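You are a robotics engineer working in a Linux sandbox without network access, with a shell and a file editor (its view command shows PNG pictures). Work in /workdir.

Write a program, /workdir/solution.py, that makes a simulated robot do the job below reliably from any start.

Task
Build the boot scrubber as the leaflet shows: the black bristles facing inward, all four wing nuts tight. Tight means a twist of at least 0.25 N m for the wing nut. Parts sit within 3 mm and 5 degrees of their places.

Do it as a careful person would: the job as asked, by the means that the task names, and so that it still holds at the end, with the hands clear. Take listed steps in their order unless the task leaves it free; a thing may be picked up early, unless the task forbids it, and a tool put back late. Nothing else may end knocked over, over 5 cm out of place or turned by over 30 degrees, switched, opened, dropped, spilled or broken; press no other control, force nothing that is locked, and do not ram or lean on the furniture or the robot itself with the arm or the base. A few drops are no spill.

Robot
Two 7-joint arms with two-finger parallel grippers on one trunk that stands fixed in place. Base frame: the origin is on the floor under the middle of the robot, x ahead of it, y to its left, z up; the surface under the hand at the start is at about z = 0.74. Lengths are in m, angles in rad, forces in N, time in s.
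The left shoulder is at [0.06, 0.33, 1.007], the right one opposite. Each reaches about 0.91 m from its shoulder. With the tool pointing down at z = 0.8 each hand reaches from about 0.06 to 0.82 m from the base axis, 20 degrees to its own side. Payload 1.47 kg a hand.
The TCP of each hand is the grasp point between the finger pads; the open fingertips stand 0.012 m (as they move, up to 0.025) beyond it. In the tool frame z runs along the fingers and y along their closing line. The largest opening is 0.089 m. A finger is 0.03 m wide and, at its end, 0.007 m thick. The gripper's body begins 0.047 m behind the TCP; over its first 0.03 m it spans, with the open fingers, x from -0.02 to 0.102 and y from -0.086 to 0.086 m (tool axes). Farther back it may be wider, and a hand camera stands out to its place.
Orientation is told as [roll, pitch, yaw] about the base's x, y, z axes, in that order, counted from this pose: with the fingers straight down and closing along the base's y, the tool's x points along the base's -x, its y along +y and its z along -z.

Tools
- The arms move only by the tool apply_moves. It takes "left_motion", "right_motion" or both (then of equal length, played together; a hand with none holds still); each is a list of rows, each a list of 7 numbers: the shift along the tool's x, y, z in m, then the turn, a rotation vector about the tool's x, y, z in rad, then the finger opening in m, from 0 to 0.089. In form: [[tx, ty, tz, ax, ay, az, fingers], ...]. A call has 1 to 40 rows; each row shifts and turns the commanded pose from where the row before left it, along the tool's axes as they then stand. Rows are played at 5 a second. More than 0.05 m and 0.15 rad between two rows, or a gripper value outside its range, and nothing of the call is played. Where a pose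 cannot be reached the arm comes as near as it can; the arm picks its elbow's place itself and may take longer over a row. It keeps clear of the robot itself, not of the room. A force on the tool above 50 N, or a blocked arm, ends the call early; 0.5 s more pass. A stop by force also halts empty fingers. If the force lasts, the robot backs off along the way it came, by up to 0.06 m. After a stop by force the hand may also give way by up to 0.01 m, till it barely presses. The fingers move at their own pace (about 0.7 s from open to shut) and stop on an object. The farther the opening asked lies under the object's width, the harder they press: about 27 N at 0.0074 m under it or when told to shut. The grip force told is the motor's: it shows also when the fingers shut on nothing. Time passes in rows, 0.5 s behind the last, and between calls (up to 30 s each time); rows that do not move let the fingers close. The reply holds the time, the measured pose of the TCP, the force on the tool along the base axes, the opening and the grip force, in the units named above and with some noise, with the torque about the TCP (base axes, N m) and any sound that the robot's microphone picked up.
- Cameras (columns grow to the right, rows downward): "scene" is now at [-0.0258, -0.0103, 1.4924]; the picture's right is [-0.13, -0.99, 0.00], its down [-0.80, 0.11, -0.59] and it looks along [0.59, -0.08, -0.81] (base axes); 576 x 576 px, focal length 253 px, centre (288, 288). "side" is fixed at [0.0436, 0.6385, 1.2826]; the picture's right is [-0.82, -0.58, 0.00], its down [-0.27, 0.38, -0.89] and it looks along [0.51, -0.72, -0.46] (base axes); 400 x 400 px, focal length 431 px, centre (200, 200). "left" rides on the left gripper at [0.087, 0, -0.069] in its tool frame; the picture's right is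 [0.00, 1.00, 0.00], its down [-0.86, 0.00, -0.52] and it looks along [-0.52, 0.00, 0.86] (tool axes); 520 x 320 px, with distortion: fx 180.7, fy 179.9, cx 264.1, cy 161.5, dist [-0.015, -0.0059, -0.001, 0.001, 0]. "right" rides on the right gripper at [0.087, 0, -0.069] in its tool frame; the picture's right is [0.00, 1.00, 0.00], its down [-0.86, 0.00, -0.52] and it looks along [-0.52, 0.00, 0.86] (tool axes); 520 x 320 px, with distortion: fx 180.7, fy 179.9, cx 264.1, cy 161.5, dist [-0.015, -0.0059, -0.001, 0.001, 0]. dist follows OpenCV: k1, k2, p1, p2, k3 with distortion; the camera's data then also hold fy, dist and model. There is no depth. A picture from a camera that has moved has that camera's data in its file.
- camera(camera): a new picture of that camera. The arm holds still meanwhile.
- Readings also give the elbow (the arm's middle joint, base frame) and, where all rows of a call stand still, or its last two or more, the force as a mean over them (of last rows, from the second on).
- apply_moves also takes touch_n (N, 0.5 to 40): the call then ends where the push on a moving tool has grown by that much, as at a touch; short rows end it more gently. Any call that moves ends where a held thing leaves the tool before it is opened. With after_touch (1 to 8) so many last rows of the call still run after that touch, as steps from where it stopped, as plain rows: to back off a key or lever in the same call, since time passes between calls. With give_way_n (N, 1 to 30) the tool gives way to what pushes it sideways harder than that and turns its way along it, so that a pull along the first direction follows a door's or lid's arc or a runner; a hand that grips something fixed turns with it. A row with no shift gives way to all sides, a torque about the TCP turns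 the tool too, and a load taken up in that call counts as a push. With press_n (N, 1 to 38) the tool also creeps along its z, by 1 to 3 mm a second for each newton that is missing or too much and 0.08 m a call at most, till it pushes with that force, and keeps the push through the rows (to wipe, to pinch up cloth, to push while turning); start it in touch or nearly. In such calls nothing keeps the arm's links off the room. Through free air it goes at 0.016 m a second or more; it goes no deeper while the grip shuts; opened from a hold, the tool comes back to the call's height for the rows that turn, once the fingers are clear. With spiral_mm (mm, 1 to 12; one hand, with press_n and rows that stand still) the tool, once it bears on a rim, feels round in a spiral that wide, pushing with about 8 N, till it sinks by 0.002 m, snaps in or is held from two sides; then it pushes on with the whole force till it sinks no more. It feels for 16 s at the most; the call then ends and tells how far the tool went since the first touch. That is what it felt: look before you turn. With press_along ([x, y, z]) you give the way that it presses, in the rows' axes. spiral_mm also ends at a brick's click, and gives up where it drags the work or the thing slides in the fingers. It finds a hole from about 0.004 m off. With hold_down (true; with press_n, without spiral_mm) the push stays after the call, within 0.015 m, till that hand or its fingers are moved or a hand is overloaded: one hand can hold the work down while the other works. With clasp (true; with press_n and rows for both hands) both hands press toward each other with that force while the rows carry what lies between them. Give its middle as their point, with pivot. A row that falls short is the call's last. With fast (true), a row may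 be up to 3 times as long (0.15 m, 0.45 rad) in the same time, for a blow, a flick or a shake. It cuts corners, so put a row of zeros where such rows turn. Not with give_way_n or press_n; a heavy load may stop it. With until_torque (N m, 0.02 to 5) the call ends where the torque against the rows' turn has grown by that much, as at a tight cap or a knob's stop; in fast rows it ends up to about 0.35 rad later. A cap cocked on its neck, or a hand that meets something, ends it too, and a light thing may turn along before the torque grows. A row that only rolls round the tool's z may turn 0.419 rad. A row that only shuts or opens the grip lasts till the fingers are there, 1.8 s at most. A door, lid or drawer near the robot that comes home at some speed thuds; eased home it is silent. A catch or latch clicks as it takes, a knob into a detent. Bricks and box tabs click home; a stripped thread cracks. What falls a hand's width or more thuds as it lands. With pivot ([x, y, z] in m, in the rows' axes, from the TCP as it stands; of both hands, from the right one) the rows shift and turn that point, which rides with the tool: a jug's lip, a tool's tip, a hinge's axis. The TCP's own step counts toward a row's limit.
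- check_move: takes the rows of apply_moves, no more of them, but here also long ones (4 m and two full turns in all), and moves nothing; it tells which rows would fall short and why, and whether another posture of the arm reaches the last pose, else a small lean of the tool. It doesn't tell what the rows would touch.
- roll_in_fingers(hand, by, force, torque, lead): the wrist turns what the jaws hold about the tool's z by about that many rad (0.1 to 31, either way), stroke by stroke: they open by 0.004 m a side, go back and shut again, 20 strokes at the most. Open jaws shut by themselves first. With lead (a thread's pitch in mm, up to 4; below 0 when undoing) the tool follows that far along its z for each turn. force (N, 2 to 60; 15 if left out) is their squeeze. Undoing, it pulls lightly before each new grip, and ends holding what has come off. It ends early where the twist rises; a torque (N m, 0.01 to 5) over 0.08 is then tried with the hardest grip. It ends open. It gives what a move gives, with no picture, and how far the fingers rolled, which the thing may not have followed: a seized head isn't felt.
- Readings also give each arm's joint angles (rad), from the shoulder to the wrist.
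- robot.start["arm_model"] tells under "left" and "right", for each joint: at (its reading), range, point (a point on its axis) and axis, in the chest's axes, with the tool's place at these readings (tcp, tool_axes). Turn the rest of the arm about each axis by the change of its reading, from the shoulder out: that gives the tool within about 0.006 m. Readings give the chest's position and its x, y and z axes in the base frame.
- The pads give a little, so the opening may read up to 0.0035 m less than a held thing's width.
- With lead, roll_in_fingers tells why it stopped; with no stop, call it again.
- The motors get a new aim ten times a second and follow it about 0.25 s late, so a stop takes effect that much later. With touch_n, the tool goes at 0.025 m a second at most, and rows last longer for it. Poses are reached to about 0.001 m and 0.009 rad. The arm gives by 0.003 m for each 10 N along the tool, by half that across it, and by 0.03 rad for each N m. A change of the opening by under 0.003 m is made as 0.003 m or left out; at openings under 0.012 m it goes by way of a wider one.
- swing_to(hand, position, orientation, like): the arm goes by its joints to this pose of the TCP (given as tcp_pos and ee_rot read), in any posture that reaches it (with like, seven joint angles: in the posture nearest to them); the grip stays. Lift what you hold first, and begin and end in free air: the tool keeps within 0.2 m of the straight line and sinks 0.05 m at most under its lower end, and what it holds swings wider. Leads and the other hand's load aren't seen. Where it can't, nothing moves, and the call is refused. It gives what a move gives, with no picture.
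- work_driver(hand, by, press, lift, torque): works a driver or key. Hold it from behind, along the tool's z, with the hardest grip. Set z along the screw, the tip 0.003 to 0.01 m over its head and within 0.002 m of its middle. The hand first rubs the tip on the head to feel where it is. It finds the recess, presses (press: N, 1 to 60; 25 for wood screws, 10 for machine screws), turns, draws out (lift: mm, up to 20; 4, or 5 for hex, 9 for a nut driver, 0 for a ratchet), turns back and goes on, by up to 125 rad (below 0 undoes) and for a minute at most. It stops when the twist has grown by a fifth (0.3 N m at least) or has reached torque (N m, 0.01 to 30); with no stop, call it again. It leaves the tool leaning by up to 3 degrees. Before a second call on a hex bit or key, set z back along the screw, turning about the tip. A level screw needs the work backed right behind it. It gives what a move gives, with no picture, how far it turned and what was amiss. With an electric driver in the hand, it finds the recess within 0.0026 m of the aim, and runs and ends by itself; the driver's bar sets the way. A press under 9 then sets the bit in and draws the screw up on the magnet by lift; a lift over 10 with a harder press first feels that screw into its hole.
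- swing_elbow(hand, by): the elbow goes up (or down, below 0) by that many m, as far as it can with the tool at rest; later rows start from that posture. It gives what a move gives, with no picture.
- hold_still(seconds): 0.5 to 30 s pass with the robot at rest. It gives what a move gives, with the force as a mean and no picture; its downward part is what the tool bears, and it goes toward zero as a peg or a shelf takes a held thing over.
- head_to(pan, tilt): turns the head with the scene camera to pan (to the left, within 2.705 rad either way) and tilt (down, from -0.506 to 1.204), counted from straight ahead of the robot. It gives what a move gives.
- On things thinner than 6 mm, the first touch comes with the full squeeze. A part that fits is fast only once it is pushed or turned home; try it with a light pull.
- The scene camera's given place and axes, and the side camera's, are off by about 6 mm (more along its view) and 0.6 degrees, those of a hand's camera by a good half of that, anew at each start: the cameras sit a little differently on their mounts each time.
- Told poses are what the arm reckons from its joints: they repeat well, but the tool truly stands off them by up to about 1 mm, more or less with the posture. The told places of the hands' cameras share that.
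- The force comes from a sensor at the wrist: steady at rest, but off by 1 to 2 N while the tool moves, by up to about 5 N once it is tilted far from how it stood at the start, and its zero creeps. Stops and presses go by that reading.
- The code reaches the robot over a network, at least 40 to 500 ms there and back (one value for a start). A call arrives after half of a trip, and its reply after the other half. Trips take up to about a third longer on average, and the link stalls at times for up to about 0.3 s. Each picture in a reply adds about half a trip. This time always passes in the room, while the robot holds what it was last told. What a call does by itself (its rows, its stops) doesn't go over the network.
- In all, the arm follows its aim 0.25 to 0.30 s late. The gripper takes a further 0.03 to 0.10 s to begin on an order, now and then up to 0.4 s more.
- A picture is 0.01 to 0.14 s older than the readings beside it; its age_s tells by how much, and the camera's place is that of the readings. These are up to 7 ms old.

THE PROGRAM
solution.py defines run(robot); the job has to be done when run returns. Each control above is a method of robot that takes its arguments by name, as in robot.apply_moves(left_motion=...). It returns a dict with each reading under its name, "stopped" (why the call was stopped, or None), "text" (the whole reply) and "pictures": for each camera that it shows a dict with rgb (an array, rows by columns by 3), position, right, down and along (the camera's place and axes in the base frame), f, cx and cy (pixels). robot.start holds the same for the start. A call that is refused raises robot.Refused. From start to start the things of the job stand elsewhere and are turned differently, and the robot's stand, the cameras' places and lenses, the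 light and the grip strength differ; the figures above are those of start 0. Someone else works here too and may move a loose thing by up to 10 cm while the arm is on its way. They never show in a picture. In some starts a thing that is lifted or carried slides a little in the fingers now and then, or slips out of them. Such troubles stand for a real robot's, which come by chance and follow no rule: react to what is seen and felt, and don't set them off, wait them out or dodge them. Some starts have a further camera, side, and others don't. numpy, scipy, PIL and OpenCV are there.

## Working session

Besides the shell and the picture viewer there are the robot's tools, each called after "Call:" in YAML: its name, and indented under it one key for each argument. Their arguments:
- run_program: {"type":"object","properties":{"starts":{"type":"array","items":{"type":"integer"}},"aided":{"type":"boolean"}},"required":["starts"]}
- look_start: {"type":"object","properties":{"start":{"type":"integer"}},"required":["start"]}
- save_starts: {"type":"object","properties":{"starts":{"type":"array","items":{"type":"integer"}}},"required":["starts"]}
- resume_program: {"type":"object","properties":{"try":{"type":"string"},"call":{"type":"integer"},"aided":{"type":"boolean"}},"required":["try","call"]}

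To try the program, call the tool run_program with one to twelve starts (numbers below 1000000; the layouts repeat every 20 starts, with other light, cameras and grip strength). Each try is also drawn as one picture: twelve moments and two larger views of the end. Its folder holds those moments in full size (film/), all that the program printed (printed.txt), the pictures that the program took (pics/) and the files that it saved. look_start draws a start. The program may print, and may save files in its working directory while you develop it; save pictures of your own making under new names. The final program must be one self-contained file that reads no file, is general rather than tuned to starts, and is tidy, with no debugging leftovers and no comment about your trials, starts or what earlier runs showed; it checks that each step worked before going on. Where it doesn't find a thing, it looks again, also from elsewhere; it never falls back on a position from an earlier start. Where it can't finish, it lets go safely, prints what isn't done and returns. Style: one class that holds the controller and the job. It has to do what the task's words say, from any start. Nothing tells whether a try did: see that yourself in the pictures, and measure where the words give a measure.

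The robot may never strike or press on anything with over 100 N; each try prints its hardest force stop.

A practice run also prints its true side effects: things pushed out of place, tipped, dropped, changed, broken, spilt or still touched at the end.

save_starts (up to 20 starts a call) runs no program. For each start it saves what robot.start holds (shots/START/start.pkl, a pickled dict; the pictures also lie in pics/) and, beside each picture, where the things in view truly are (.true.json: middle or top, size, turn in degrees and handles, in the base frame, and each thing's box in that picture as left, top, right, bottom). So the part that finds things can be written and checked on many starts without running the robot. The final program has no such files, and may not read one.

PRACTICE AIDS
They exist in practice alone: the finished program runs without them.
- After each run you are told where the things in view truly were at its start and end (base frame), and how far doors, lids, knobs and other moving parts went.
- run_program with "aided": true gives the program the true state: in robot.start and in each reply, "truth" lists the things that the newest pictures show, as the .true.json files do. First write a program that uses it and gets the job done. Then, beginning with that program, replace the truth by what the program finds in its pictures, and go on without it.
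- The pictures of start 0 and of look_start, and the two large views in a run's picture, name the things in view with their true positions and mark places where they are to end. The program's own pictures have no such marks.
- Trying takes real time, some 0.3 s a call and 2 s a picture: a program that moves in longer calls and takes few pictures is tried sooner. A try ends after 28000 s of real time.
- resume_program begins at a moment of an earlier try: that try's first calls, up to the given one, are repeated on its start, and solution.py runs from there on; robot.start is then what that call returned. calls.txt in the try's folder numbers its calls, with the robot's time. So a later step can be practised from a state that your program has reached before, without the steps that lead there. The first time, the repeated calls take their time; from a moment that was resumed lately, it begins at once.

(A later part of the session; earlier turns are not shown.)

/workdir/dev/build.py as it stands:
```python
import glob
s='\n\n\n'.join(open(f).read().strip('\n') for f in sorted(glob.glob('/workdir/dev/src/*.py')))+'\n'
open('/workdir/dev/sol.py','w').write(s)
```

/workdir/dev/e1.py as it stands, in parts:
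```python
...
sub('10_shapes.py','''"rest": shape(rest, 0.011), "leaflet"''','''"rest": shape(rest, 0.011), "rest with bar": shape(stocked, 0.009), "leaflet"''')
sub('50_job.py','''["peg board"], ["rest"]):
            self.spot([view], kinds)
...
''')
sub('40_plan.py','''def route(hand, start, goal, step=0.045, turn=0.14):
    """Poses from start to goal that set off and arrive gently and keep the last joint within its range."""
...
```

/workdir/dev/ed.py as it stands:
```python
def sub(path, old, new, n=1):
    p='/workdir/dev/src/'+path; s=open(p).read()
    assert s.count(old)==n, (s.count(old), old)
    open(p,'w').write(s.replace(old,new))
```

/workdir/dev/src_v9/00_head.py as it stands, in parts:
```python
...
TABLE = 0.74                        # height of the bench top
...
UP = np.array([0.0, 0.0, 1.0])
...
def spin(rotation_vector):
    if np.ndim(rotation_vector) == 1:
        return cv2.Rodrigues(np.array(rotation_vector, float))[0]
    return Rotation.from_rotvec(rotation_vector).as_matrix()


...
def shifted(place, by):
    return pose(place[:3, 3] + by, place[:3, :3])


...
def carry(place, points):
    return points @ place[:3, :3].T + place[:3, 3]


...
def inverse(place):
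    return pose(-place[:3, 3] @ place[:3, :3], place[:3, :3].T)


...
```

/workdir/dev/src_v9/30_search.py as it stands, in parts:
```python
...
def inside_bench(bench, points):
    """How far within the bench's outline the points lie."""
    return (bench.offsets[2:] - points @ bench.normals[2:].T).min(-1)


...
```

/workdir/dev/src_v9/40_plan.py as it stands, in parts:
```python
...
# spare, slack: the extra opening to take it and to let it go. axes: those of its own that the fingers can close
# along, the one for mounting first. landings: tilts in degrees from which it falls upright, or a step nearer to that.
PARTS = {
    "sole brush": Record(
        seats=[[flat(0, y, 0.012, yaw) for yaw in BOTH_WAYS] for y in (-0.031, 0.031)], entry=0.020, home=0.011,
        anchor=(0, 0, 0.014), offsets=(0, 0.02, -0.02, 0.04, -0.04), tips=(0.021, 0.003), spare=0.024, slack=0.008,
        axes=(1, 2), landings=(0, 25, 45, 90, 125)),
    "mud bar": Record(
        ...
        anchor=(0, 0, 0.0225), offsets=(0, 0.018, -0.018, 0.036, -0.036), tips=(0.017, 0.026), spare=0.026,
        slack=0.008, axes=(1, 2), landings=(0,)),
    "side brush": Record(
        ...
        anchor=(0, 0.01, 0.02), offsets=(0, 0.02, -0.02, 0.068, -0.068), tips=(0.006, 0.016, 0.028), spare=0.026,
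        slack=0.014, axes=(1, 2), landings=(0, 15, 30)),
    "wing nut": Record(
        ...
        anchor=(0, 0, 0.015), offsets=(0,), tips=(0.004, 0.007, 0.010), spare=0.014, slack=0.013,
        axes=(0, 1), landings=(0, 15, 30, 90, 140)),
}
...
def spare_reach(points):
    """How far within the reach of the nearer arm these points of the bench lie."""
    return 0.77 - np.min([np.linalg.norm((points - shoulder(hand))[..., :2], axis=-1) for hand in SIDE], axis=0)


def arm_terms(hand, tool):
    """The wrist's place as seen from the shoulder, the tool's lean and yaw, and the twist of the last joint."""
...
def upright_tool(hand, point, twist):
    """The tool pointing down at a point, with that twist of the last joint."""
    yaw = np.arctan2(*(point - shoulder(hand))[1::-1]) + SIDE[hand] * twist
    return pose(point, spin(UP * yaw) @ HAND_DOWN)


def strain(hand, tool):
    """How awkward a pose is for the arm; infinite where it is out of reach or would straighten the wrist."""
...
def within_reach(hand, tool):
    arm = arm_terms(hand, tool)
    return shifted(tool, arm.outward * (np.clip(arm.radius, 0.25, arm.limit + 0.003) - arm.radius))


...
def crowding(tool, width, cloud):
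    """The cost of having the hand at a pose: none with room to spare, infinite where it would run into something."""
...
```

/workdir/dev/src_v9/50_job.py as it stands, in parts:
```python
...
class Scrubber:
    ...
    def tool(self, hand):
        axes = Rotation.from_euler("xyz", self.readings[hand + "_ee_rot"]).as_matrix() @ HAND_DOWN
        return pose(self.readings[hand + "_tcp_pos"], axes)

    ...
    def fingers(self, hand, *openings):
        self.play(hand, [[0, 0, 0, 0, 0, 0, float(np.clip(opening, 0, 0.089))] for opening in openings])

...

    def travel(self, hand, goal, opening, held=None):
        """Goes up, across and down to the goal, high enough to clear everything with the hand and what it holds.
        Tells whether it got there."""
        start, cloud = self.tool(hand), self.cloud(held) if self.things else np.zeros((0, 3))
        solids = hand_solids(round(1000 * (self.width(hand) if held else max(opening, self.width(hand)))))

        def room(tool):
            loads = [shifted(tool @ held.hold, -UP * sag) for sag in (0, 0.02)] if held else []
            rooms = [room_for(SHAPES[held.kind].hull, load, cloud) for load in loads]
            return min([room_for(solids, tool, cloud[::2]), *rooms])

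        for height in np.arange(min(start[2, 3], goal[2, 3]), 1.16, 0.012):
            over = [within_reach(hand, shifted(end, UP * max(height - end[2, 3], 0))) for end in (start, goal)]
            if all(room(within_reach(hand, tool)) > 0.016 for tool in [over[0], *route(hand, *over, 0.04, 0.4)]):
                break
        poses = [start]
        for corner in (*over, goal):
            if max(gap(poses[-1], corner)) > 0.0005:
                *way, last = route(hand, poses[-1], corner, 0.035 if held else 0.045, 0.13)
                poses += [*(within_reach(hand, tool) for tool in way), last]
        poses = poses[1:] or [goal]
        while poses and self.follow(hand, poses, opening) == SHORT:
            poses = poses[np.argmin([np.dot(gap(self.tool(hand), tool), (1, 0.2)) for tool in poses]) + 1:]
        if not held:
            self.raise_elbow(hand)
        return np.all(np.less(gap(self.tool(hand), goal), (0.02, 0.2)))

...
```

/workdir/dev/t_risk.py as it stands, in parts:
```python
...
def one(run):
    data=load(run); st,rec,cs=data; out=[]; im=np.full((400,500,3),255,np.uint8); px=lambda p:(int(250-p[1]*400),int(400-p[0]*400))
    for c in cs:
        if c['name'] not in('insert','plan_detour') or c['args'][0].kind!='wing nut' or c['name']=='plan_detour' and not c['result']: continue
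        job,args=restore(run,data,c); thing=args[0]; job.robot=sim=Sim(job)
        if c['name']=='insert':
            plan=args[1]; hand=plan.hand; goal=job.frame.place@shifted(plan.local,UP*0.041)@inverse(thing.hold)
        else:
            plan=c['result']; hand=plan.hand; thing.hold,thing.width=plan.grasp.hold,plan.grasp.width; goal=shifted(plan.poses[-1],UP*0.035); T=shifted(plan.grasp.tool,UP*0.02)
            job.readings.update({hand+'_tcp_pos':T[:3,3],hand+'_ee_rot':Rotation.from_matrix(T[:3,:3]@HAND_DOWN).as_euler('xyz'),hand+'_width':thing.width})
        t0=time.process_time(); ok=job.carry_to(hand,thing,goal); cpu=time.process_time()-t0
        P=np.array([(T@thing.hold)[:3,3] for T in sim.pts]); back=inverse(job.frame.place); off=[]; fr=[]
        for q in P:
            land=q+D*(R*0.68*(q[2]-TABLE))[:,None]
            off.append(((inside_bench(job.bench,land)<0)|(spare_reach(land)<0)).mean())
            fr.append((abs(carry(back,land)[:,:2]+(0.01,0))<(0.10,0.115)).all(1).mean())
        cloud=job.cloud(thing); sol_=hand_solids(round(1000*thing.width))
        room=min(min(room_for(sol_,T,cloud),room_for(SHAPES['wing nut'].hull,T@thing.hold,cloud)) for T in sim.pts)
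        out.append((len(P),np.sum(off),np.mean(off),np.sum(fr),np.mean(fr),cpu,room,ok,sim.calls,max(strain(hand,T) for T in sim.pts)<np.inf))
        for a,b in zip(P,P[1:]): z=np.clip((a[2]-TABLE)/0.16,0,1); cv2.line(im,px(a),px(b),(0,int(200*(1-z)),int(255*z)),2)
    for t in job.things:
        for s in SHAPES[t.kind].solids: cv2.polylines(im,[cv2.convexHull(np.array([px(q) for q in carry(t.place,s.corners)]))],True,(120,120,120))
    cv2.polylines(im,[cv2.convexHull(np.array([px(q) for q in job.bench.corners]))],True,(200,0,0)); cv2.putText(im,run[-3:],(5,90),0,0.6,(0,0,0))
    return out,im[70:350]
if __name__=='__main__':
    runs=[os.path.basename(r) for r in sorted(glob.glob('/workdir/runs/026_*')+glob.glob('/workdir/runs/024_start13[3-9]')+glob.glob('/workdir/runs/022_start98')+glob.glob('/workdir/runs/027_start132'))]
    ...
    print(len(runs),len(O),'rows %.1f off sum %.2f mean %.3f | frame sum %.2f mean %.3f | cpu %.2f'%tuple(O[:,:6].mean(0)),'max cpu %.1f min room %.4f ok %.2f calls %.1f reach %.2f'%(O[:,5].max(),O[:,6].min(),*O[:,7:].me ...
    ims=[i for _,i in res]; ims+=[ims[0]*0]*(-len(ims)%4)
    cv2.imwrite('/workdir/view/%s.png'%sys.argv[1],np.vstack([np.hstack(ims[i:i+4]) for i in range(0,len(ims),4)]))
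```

View /workdir/view/way_old.png

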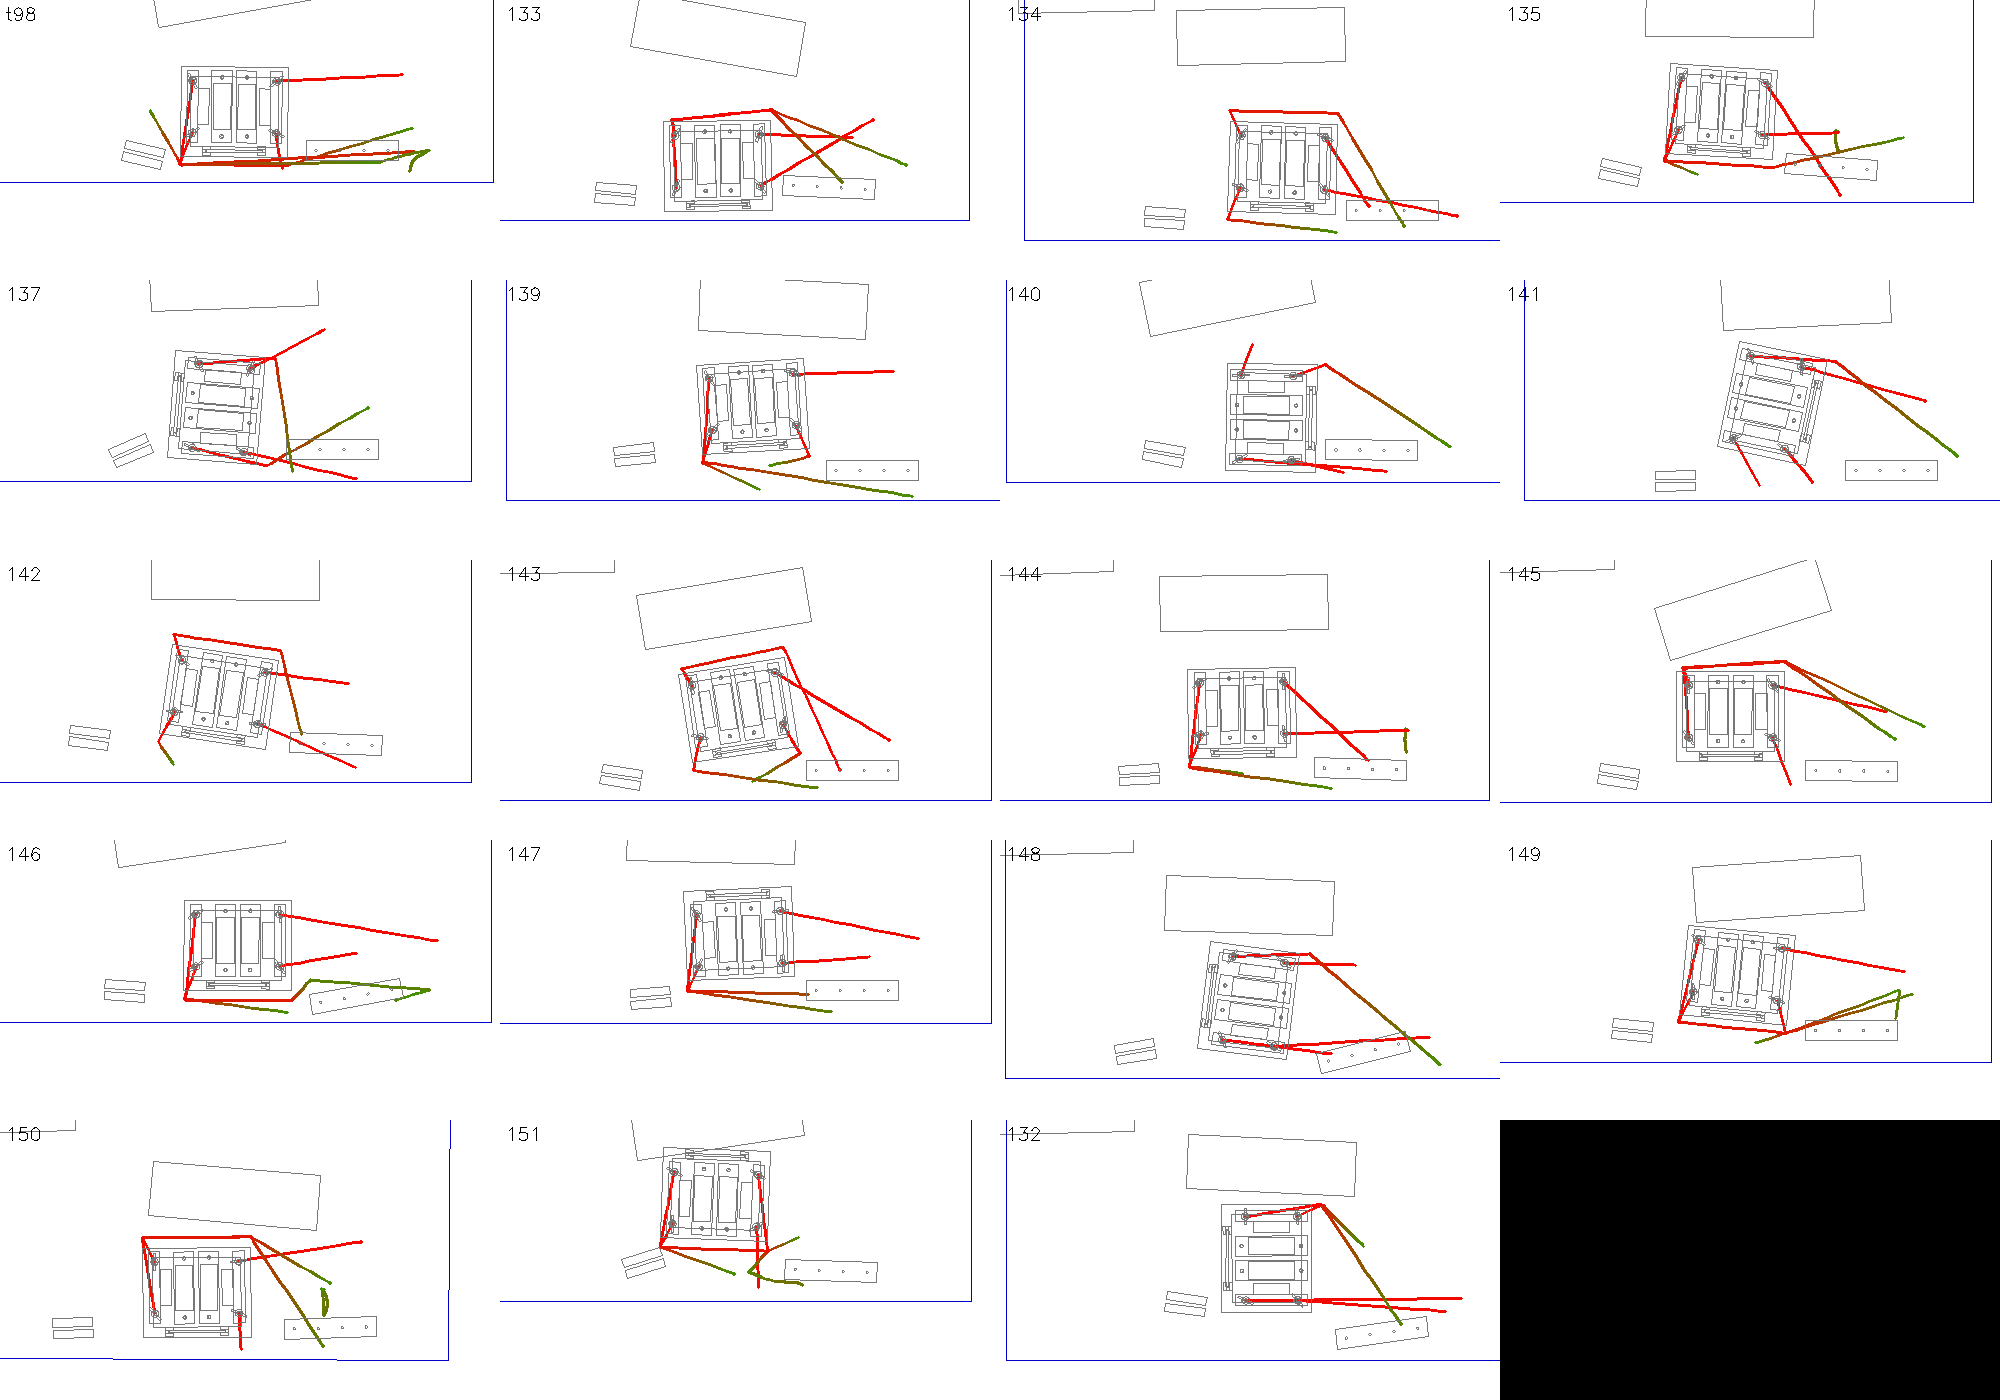

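```bash
cd /workdir/dev; python - <<'EOF'
from ed import sub
sub('50_job.py','''            loads = [shifted(tool @ held.hold, -UP * sag) for sag in (0, 0.02)] if held else []
''','''            loads = [shifted(tool @ held.hold, -UP * sag) for sag in (0, PARTS[held.kind].sag)] if held else []
''')
sub('40_plan.py','''        axes=(1, 2), landings=(0, 25, 45, 90, 125)),''','''        axes=(1, 2), landings=(0, 25, 45, 90, 125), sag=0.02),''')
sub('40_plan.py','''axes=(1, 2), landings=(0,)),''','''axes=(1, 2), landings=(0,), sag=0.02),''')
sub('40_plan.py','''axes=(1, 2), landings=(0, 15, 30)),''','''axes=(1, 2), landings=(0, 15, 30), sag=0.02),''')
sub('40_plan.py','''landings=(0, 15, 30, 90, 140)),''','''landings=(0, 15, 30, 90, 140), sag=0.002),''')
sub('40_plan.py','''or a step nearer to that.
''','''or a step nearer to that.
# sag: the extra room below it on the way, as it may slide down in the fingers.
''')
EOF
python build.py; python t_risk.py way_v1
```

```text
19 90 rows 29.5 off sum 1.59 mean 0.053 | frame sum 4.23 mean 0.148 | cpu 0.06 max cpu 0.3 min room 0.0090 ok 1.00 calls 1.6 reach 0.94
```

```bash
cd /workdir/dev; python - <<'EOF'
s=open('t_risk.py').read()
s=s.replace("""            off.append(((inside_bench(job.bench,land)<0)|(spare_reach(land)<0)).mean())
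            fr.append((abs(carry(back,land)[:,:2]+(0.01,0))<(0.10,0.115)).all(1).mean())
""","""            caught=(abs(carry(back,q+0.3*(land-q))[:,:2]+(0.01,0))<(0.10,0.10)).all(1)
            off.append((((inside_bench(job.bench,land)<0)|(spare_reach(land)<0))&~caught).mean()); fr.append(caught.mean())
""")
s=s.replace("if __name__=='__main__':","if len(sys.argv)>2: exec(open(sys.argv[2]).read())\nif __name__=='__main__':")
s=s.replace("    ims=[i for _,i in res]","    print('LOSS sum %.2f mean %.3f'%((O[:,1]+.4*O[:,3]).mean(),(O[:,2]+.4*O[:,4]).mean()))\n    ims=[i for _,i in res]").replace('Pool(4)','Pool(2)')
open('t_risk.py','w').write(s)
open('w0.py','w').write("PARTS['wing nut'].sag=0.02\n")
open('w2.py','w').write('''
E=dict(a.split('=') for a in sys.argv[3:]); G=lambda k,d: float(E.get(k,d))
ROLLS = spin(np.outer(np.arange(40) * 2.4, UP))[:, 0] * np.geomspace(0.3, 1.5, 40)[:, None]
def peril(self, points):
    rolls = (points[..., None, 2:] - TABLE) * ROLLS
    landed = carry(inverse(self.frame.place), points[..., None, :] + 0.3 * rolls)
    ends = points[..., None, :] + rolls
    gone = np.minimum(inside_bench(self.bench, ends), spare_reach(ends)) < 0
    return np.where((abs(landed[..., :2] + (0.01, 0)) < 0.1).all(-1), 0.4, gone).mean(-1)
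def way_round(self, hand, thing, goal):
    start, cloud, twist = self.tool(hand), self.cloud(thing), arm_terms(hand, goal).twist
    points = [(x * reach - 0.01, y * reach, z) for reach, z in ((0.135, 0.17), (G('r',0.2), G('z',0.07))) for x in (-1, 0, 1) for y in (-1, 0, 1) if (x and y) or (z<0.17 and (x or y))]
    posts = [within_reach(hand, upright_tool(hand, point, twist)) for point in carry(self.frame.place, np.array(points))]
    posts = [post for post in posts if crowding(post, thing.width, cloud) < 0.5]
    @functools.cache
    def leg(a, b):
        ends = [(([start, *posts, goal][k]) @ thing.hold)[:3, 3] for k in (a, b)]
        return (np.linalg.norm(ends[1] - ends[0]) + G('c',0.1)) * (G('b',0.01) + peril(self, np.linspace(*ends, 20)).mean())
    def cost(stops):
        return sum(map(leg, (0, *stops), (*stops, -1)))
    return [posts[k-1] for k in min((stops for count in range(int(G('n',3))+1) for stops in itertools.permutations(range(1,len(posts)+1), count)), key=cost)]
Scrubber.way_round=way_round
''')
EOF
python t_risk.py way_old w0.py; python t_risk.py way_v1; python t_risk.py way_v2 w2.py; python t_risk.py x w2.py n=2;  python t_risk.py x w2.py r=0.23; python t_risk.py x w2.py r=0.18 z=0.09; python t_risk.py x w2.py b=0.03
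```

```text
19 90 rows 33.2 off sum 2.26 mean 0.071 | frame sum 3.38 mean 0.111 | cpu 0.10 max cpu 0.2 min room 0.0090 ok 1.00 calls 1.6 reach 0.93
LOSS sum 3.62 mean 0.115
19 90 rows 29.5 off sum 1.56 mean 0.052 | frame sum 3.00 mean 0.115 | cpu 0.06 max cpu 0.2 min room 0.0090 ok 1.00 calls 1.6 reach 0.94
LOSS sum 2.76 mean 0.098
19 90 rows 41.3 off sum 1.39 mean 0.028 | frame sum 2.95 mean 0.087 | cpu 0.15 max cpu 0.4 min room 0.0090 ok 1.00 calls 2.1 reach 0.83
LOSS sum 2.57 mean 0.063
19 90 rows 38.2 off sum 1.22 mean 0.029 | frame sum 3.04 mean 0.095 | cpu 0.14 max cpu 0.4 min room 0.0090 ok 1.00 calls 1.9 reach 0.84
LOSS sum 2.43 mean 0.067
19 90 rows 42.1 off sum 1.54 mean 0.030 | frame sum 3.00 mean 0.087 | cpu 0.15 max cpu 0.4 min room 0.0090 ok 1.00 calls 2.1 reach 0.78
LOSS sum 2.74 mean 0.065
19 90 rows 38.3 off sum 1.09 mean 0.027 | frame sum 2.98 mean 0.094 | cpu 0.14 max cpu 0.4 min room 0.0090 ok 1.00 calls 2.0 reach 0.82
LOSS sum 2.29 mean 0.064
19 90 rows 36.7 off sum 1.28 mean 0.031 | frame sum 3.07 mean 0.101 | cpu 0.14 max cpu 0.5 min room 0.0090 ok 1.00 calls 1.8 reach 0.87
LOSS sum 2.50 mean 0.072
```

```bash
cd /workdir/dev; python t_risk.py x w2.py r=0.17 z=0.10 n=2; python t_risk.py x w2.py r=0.18 z=0.08 n=2;python t_risk.py x w2.py r=0.16 z=0.11 n=2; python t_risk.py way_v2 w2.py r=0.18 z=0.09 n=2
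```

```text
19 90 rows 36.9 off sum 1.29 mean 0.032 | frame sum 3.05 mean 0.097 | cpu 0.14 max cpu 0.4 min room 0.0035 ok 1.00 calls 1.9 reach 0.84
LOSS sum 2.51 mean 0.071
19 90 rows 37.6 off sum 1.24 mean 0.030 | frame sum 2.94 mean 0.094 | cpu 0.14 max cpu 0.4 min room 0.0090 ok 1.00 calls 1.9 reach 0.88
LOSS sum 2.42 mean 0.067
19 90 rows 36.9 off sum 1.29 mean 0.032 | frame sum 2.98 mean 0.095 | cpu 0.14 max cpu 0.3 min room 0.0075 ok 1.00 calls 1.9 reach 0.86
LOSS sum 2.49 mean 0.071
19 90 rows 36.9 off sum 1.23 mean 0.030 | frame sum 3.02 mean 0.097 | cpu 0.14 max cpu 0.4 min room 0.0090 ok 1.00 calls 1.9 reach 0.84
LOSS sum 2.44 mean 0.069
```

View /workdir/view/way_v2.png

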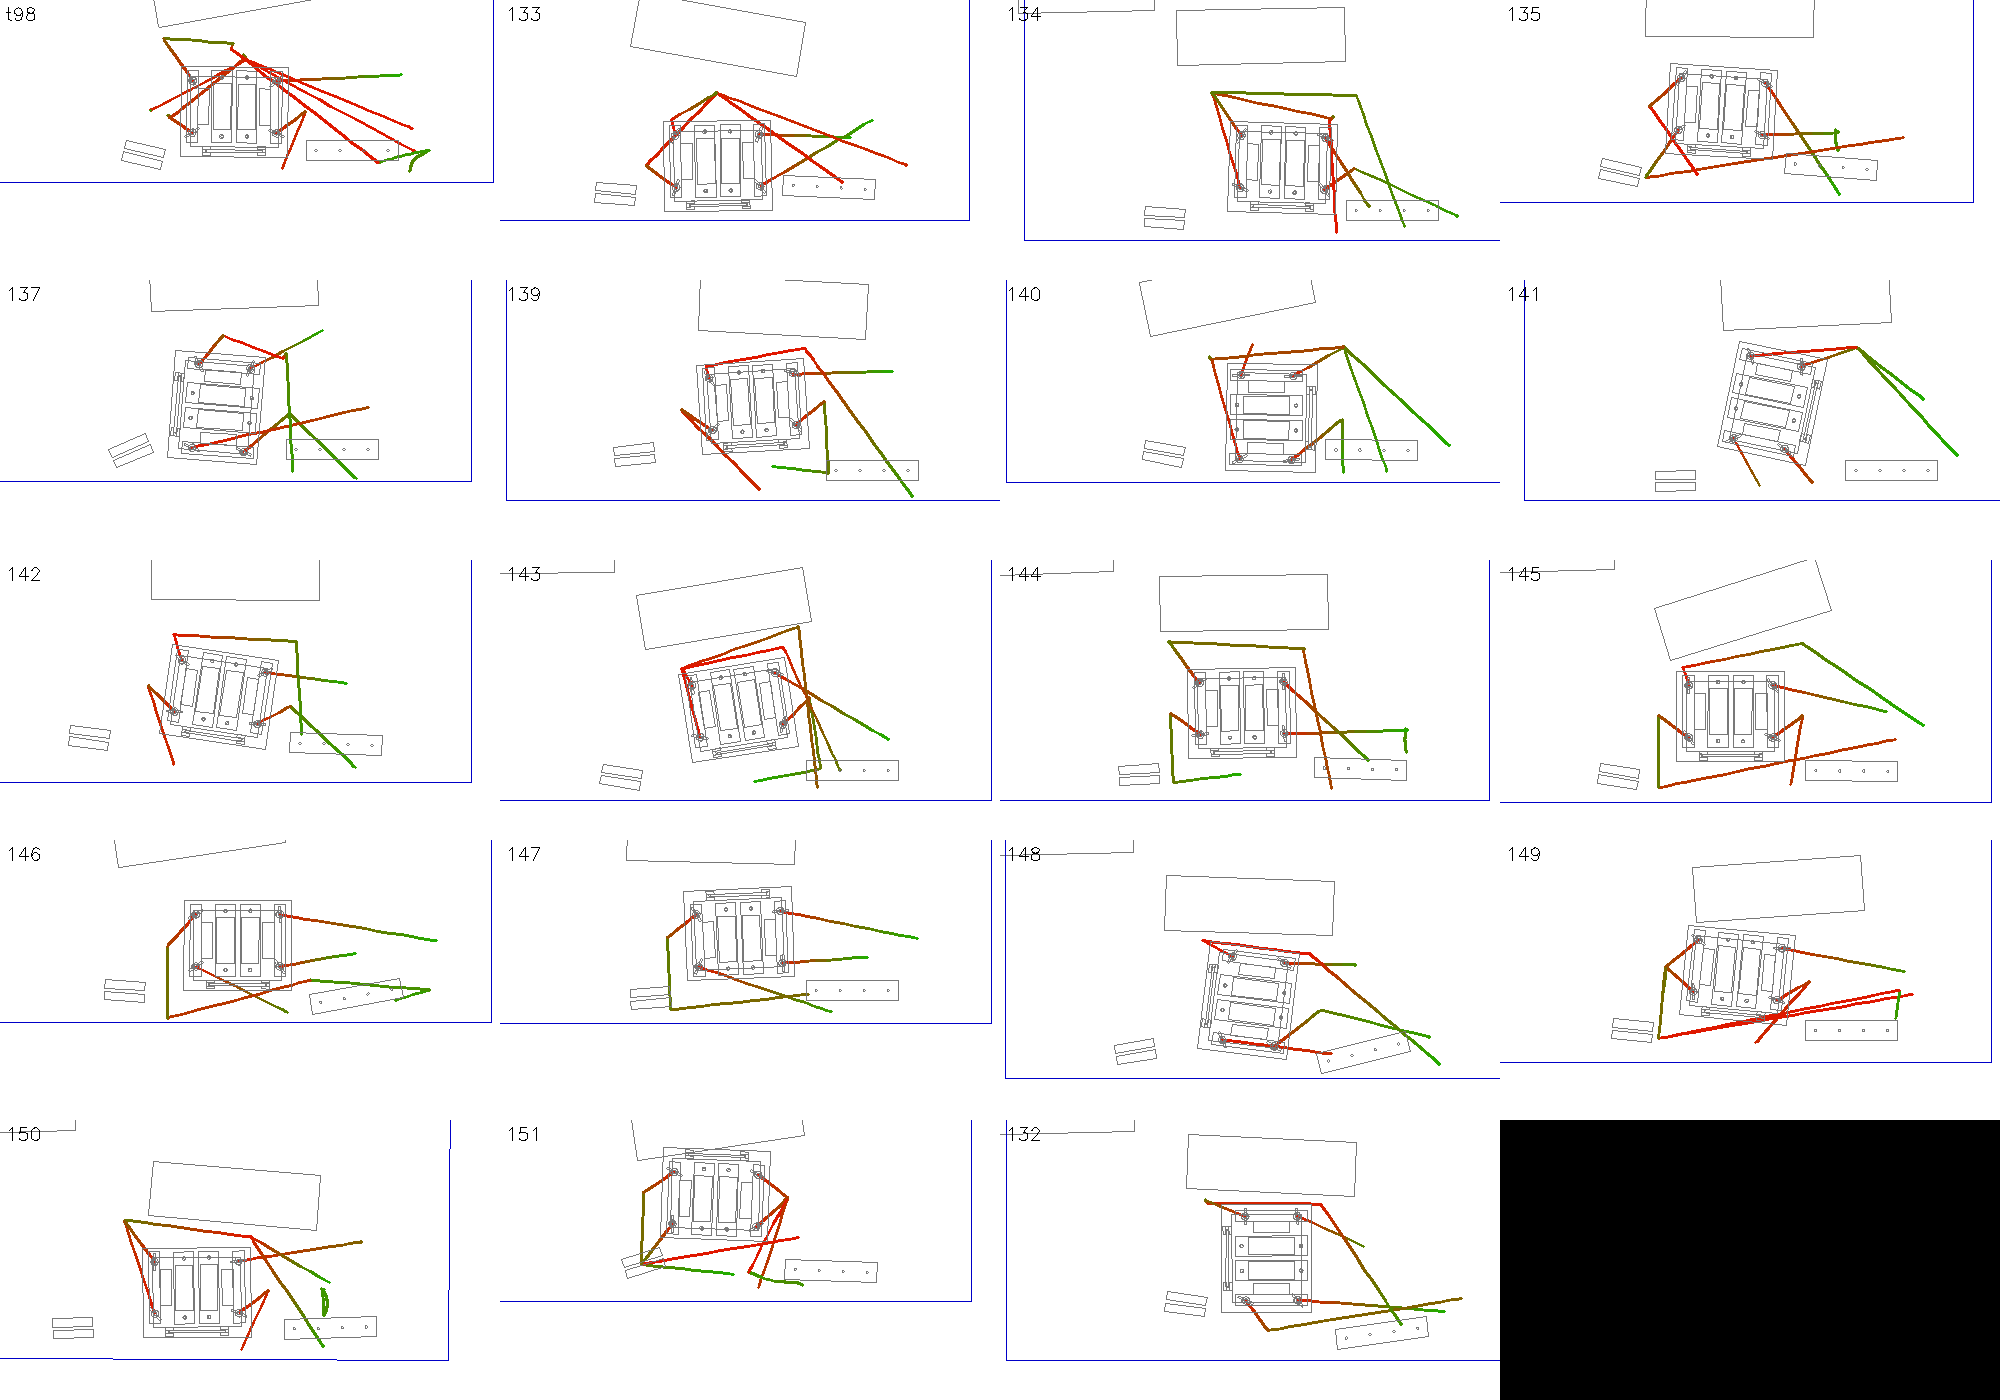

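```bash
cd /workdir/dev; python - <<'EOF'
from ed import sub
sub('50_job.py','''    def travel(self, hand, goal, opening, held=None):
        """Goes up, across and down to the goal, high enough to clear everything with the hand and what it holds.
        Tells whether it got there."""
        start, cloud = self.tool(hand), self.cloud(held) if self.things else np.zeros((0, 3))
''','''    def way(self, hand, start, goal, opening, held):
        """Poses that lead up, across and down, high enough to clear everything with the hand and what it holds."""
        cloud = self.cloud(held) if self.things else np.zeros((0, 3))
''')
sub('50_job.py','''        poses = poses[1:] or [goal]
        while poses and''','''        return poses[1:] or [goal]

    def travel(self, hand, goal, opening, held=None):
        """Goes to the goal over all that is in the way. Tells whether it got there."""
        poses = self.way(hand, self.tool(hand), goal, opening, held)
        while poses and''')
s=open('w2.py').read()
s=s[:s.index('def way_round')]+'''
def way_round(self, hand, thing, goal):
    start, cloud, twist = self.tool(hand), self.cloud(thing), arm_terms(hand, goal).twist
    points = [(x * reach - 0.01, y * reach, z) for reach, z in ((0.135, G('h',0.17)), (G('r',0.18), G('z',0.09))) for x in (-1, 0, 1) for y in (-1, 0, 1) if (x and y) or (z<0.14 and (x or y))]
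    posts = [within_reach(hand, upright_tool(hand, point, twist)) for point in carry(self.frame.place, np.array(points))]
    posts = [post for k,post in enumerate(posts) if crowding(post, thing.width, cloud) < 0.5 and (k<G('k',4) or strain(hand,post)<np.inf)]
    nodes=[start,*posts,goal]
    @functools.cache
    def leg(a, b):
        tools = np.array(self.way(hand,nodes[a],nodes[b],0,thing)+[nodes[b]]*int(G('c',5)))
        return (G('b',0.01) + peril(self, (tools @ thing.hold)[:, :3, 3])).sum()
    def cost(stops):
        return sum(map(leg, (0, *stops), (*stops, -1)))
    return [posts[k-1] for k in min((stops for count in range(int(G('n',3))+1) for stops in itertools.permutations(range(1,len(posts)+1), count)), key=cost)]
Scrubber.way_round=way_round
'''
open('w3.py','w').write(s)
EOF
python build.py; time python t_risk.py way_v3 w3.py; python t_risk.py x w3.py k=0
```

```text
19 90 rows 35.0 off sum 0.58 mean 0.019 | frame sum 3.26 mean 0.109 | cpu 4.49 max cpu 8.6 min room 0.0090 ok 1.00 calls 2.1 reach 0.91
LOSS sum 1.89 mean 0.063
19 90 rows 34.2 off sum 0.58 mean 0.020 | frame sum 3.38 mean 0.114 | cpu 3.86 max cpu 8.1 min room 0.0090 ok 1.00 calls 2.0 reach 0.99
LOSS sum 1.93 mean 0.065
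real	3m40.878s
user	6m52.273s
sys	0m0.134s
```

View /workdir/view/way_v3.png

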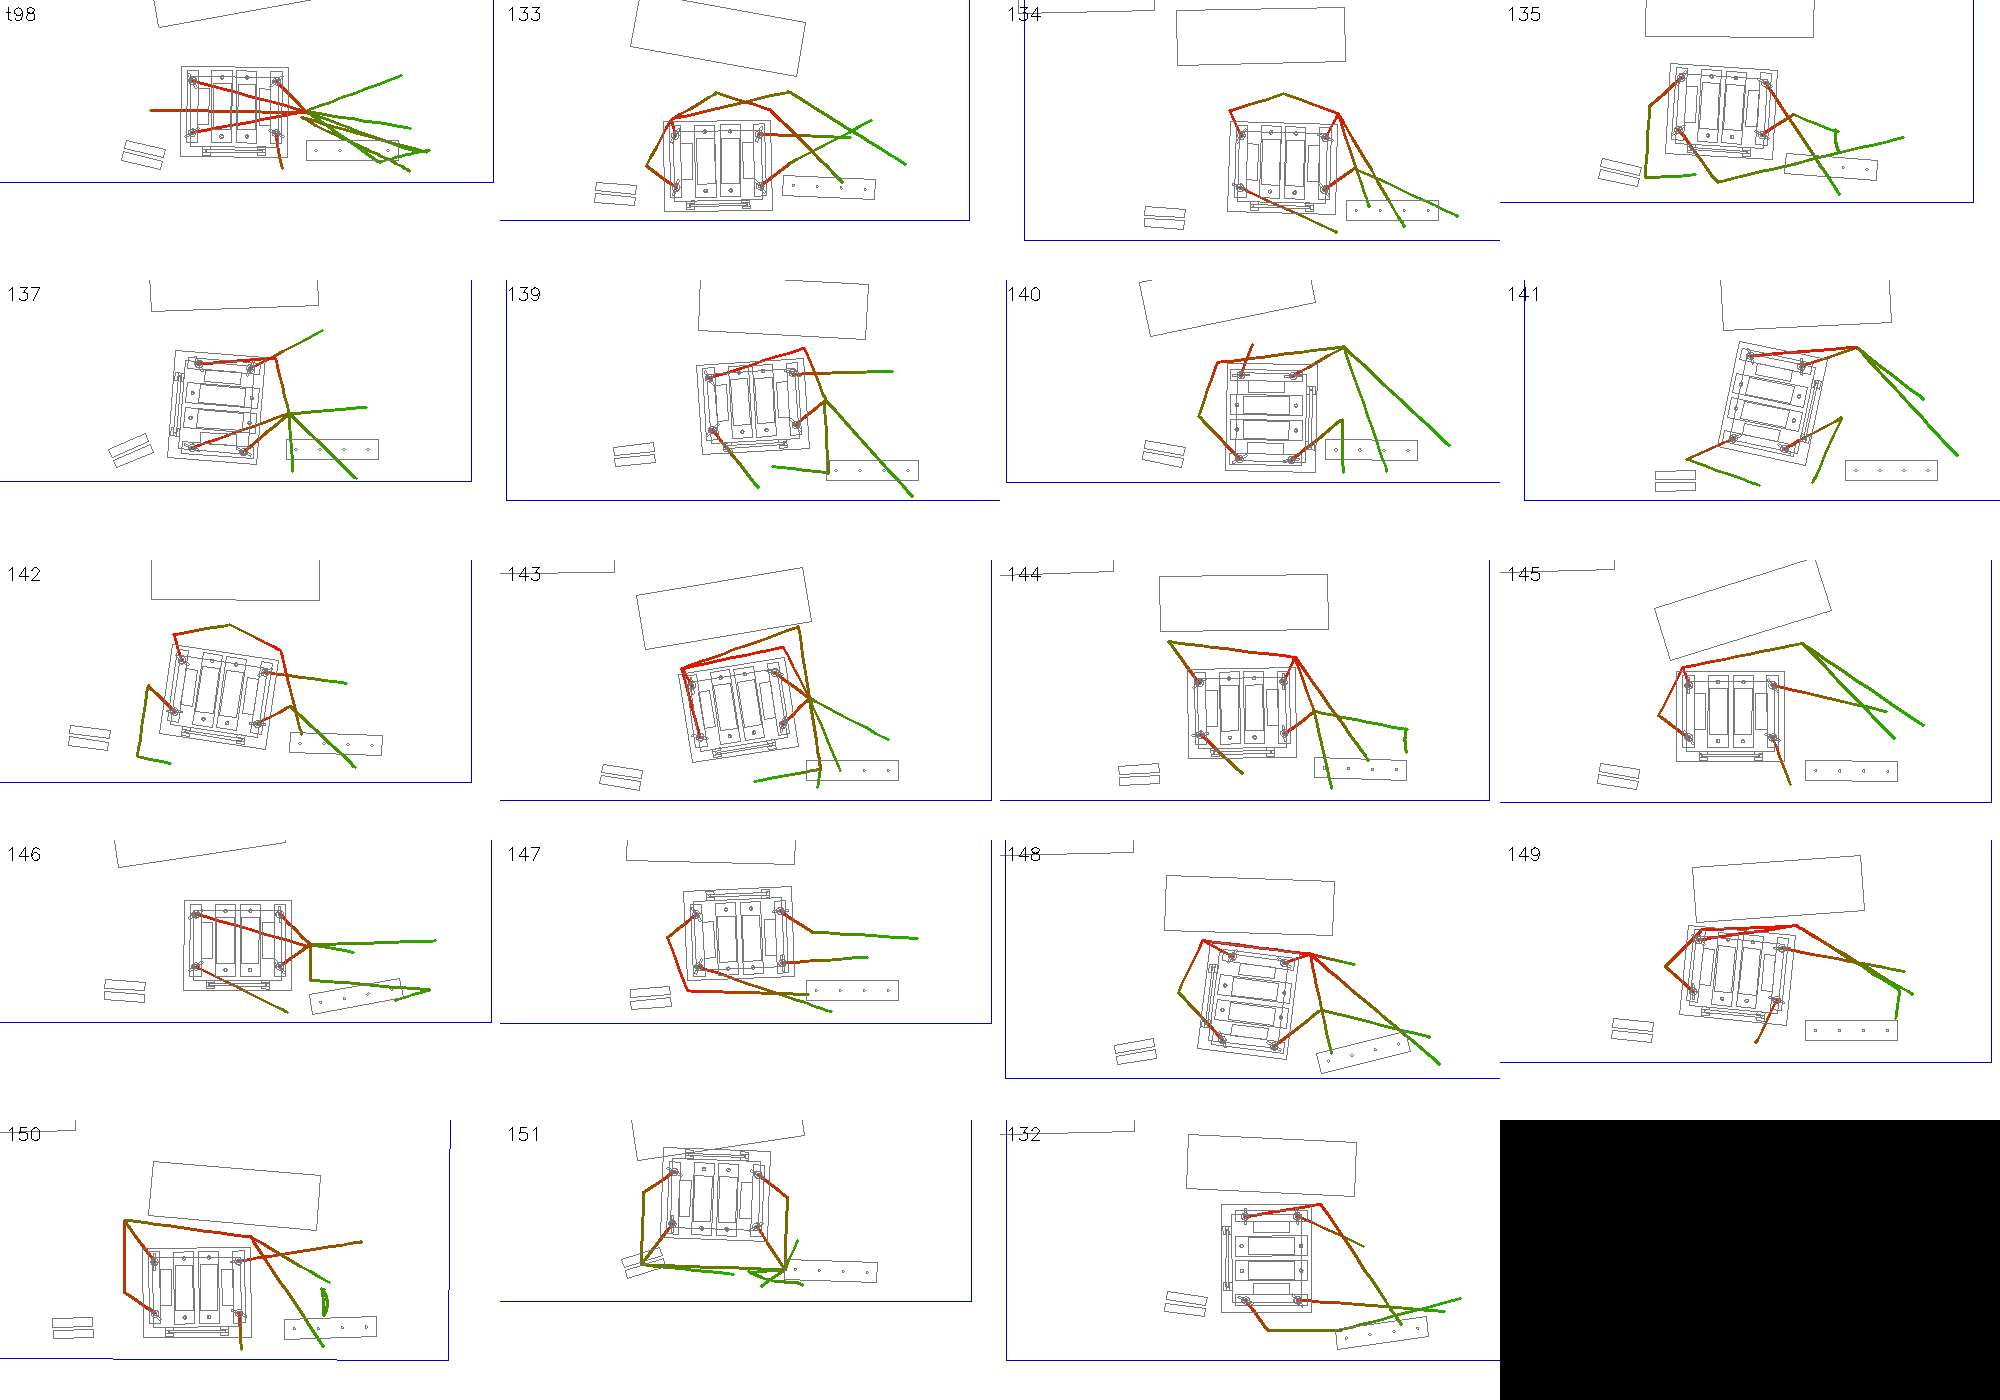

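```bash
cd /workdir/dev; sed -n '/^def _TEST/,$p' ../runs/023_start100/solution.py | head -40; cat > t_in.py <<'EOF'
import re,glob,numpy as np
for f in sorted(glob.glob('/workdir/runs/019*/log.txt')+glob.glob('/workdir/runs/02[0135]*/log.txt')):
    L=open(f).read().split('\n')
    print(f.split('/')[3],' || '.join(re.sub(r'^\s*\d+ p\s*\d+\s+\d+\s+','',l)[:70] for l in L if re.search(r'DROP|RESULT|TEST|LOST|Error',l))[:520])
EOF
python t_in.py
```

```text
def _TEST(job):
    job.survey()
    for kind in list(PARTS)[:3]:
        while job.free_seats(kind): job.mount(kind)
    rng=np.random.default_rng(int(abs(job.frame.place[0,3])*1e6)); S=Record(n=0,last=None,lost=0)
    def ins(thing,plan):
        if S.last is not None:
            _say('RESULT',S.n,'recovered' if thing is S.last else 'OTHER'); S.lost+=thing is not S.last
        if S.n>=9 or S.lost>=3: raise _Done()
        hand=plan.hand; S.n+=1; S.last=thing
        while True:
            u=rng.random(); sx,sy=rng.choice([-1,1],2)
            if u<0.25: p=(rng.uniform(-0.14,0.11),sy*rng.uniform(0.14,0.165),0.15)
            elif u<0.5: p=(-0.0125+sx*rng.uniform(0.115,0.14),rng.uniform(-0.15,0.15),0.15)
            elif u<0.85: p=(sx*0.065+rng.normal()*0.006,sy*0.105+rng.normal()*0.008,0.165)
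            else: p=(rng.uniform(-0.08,0.08),rng.uniform(-0.08,0.08),0.16)
            tool=upright_tool(hand,carry(job.frame.place,np.array(p)),rng.uniform(1,5))
            if strain(hand,tool)<2 and inside_bench(job.bench,tool[:3,3])>0.04 and crowding(tool,0.07,job.cloud(thing))<0.5: break
        job.travel(hand,tool,0,thing)
        if job.still_held(hand,thing): job.fingers(hand,0.07); job.fingers(hand,0); job.still_held(hand,thing)
        _say('DROP',S.n,np.round(np.array(p)*1e3))
        return False
    job.insert=ins
    def searches(kind):
        job.spot([job.look_at_bench()],[kind]*2); yield
    job.searches=searches
    for k in range(4):
        try: job.mount('wing nut')
        except _Done: break
        except RuntimeError as e:
            _say('FAILED',e)
            if 'no loose' in str(e): break
    for t in job.things: job.put_back(t)
    for h in SIDE: job.park(h)
019_start65 DROP 0 4 13 || DROP 0 5 13 || DROP 0 6 13 || DROP 0 7 13
020_start65 DROP -0.145 7 13 || DROP -0.145 3 13 || DROP -0.145 2 13 || DROP -0.145 3 13
021_start63     try: _TEST(job) if '_TEST' in globals() else job.work() ||   File "solution.py", line 1760, in _TEST ||     raise RuntimeError("the frame is not where it was") || RuntimeError: the frame is not where it was
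023_start100 DROP 1 [ 39.  16. 160.] || RESULT 1 recovered || DROP 2 [115.  48. 150.] || RESULT 2 recovered || DROP 3 [-44.  46. 160.] || RESULT 3 recovered || DROP 4 [ -65. -109.  165.] || RESULT 4 recovered || DROP 5 [ 108. -161.  150.] || RESULT 5 recovered || DROP 6 [ 66.  94. 165.] || RESULT 6 recovered || DROP 7 [  85. -160.  150.] || RESULT 7 recovered || DROP 8 [ 76. -41. 160.] || RESULT 8 OTHER || DROP 9 [ -61. -112.  165.] || RESULT 9 recovered
023_start101 DROP 1 [ 122. -105.  150.] || RESULT 1 recovered || DROP 2 [ 64. -96. 165.] || RESULT 2 recovered || DROP 3 [113. 106. 150.] || RESULT 3 recovered || DROP 4 [105. 137. 150.] || RESULT 4 recovered || DROP 5 [ 63.  98. 165.] || RESULT 5 recovered || DROP 6 [-135.  119.  150.] || RESULT 6 recovered || DROP 7 [ 52.  69. 160.] || RESULT 7 recovered || DROP 8 [ 52. -54. 160.] || RESULT 8 OTHER || DROP 9 [113. -42. 150.] || RESULT 9 recovered
023_start103 DROP 1 [ 23. -29. 160.] || RESULT 1 OTHER || DROP 2 [-22. 145. 150.] || RESULT 2 recovered || DROP 3 [ 70. 113. 165.] || RESULT 3 recovered || DROP 4 [ 112. -149.  150.] || RESULT 4 OTHER || DROP 5 [  62. -108.  165.] || RESULT 5 OTHER
023_start106 DROP 1 [ -62. -101.  165.] || RESULT 1 OTHER || DROP 2 [-39. -61. 160.] || RESULT 2 OTHER || DROP 3 [-54.  91. 165.] || RESULT 3 OTHER
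023_start108 DROP 1 [ -4.  68. 160.] || RESULT 1 OTHER || DROP 2 [ 55. -97. 165.] || RESULT 2 recovered || DROP 3 [  -2. -153.  150.] || RESULT 3 OTHER || DROP 4 [121. 112. 150.] || RESULT 4 OTHER
023_start110 DROP 1 [-130.   23.  150.] || RESULT 1 recovered || DROP 2 [-39. -20. 160.] || RESULT 2 recovered || DROP 3 [-62. 102. 165.] || RESULT 3 OTHER || DROP 4 [ -67. -114.  165.] || RESULT 4 recovered || DROP 5 [-109. -163.  150.] || RESULT 5 recovered || DROP 6 [ 39. 163. 150.] || RESULT 6 recovered || DROP 7 [  73. -101.  165.] || RESULT 7 OTHER || DROP 8 [111.  21. 150.] || RESULT 8 recovered || DROP 9 [-67. -94. 165.] || RESULT 9 OTHER
023_start112 DROP 1 [-139. -134.  150.] || RESULT 1 recovered || DROP 2 [ -62. -103.  165.] || RESULT 2 recovered || DROP 3 [  76. -165.  150.] || RESULT 3 recovered || DROP 4 [  67. -107.  165.] || RESULT 4 OTHER || DROP 5 [ 52.  -7. 160.] || RESULT 5 recovered || DROP 6 [117.   7. 150.] || RESULT 6 recovered || DROP 7 [109. 143. 150.] || RESULT 7 recovered || DROP 8 [ -72. -104.  165.] || RESULT 8 recovered || DROP 9 [105. -69. 150.] || RESULT 9 recovered
023_start118 DROP 1 [114. -88. 150.] || RESULT 1 recovered || DROP 2 [ 68. -96. 165.] || RESULT 2 OTHER || DROP 3 [ -67. -107.  165.] || RESULT 3 recovered || DROP 4 [ 53.   6. 160.] || RESULT 4 recovered || DROP 5 [-60. 161. 150.] || RESULT 5 recovered || DROP 6 [ -61. -110.  165.] || RESULT 6 OTHER || DROP 7 [ 109. -122.  150.] || RESULT 7 OTHER
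025_start125 
```

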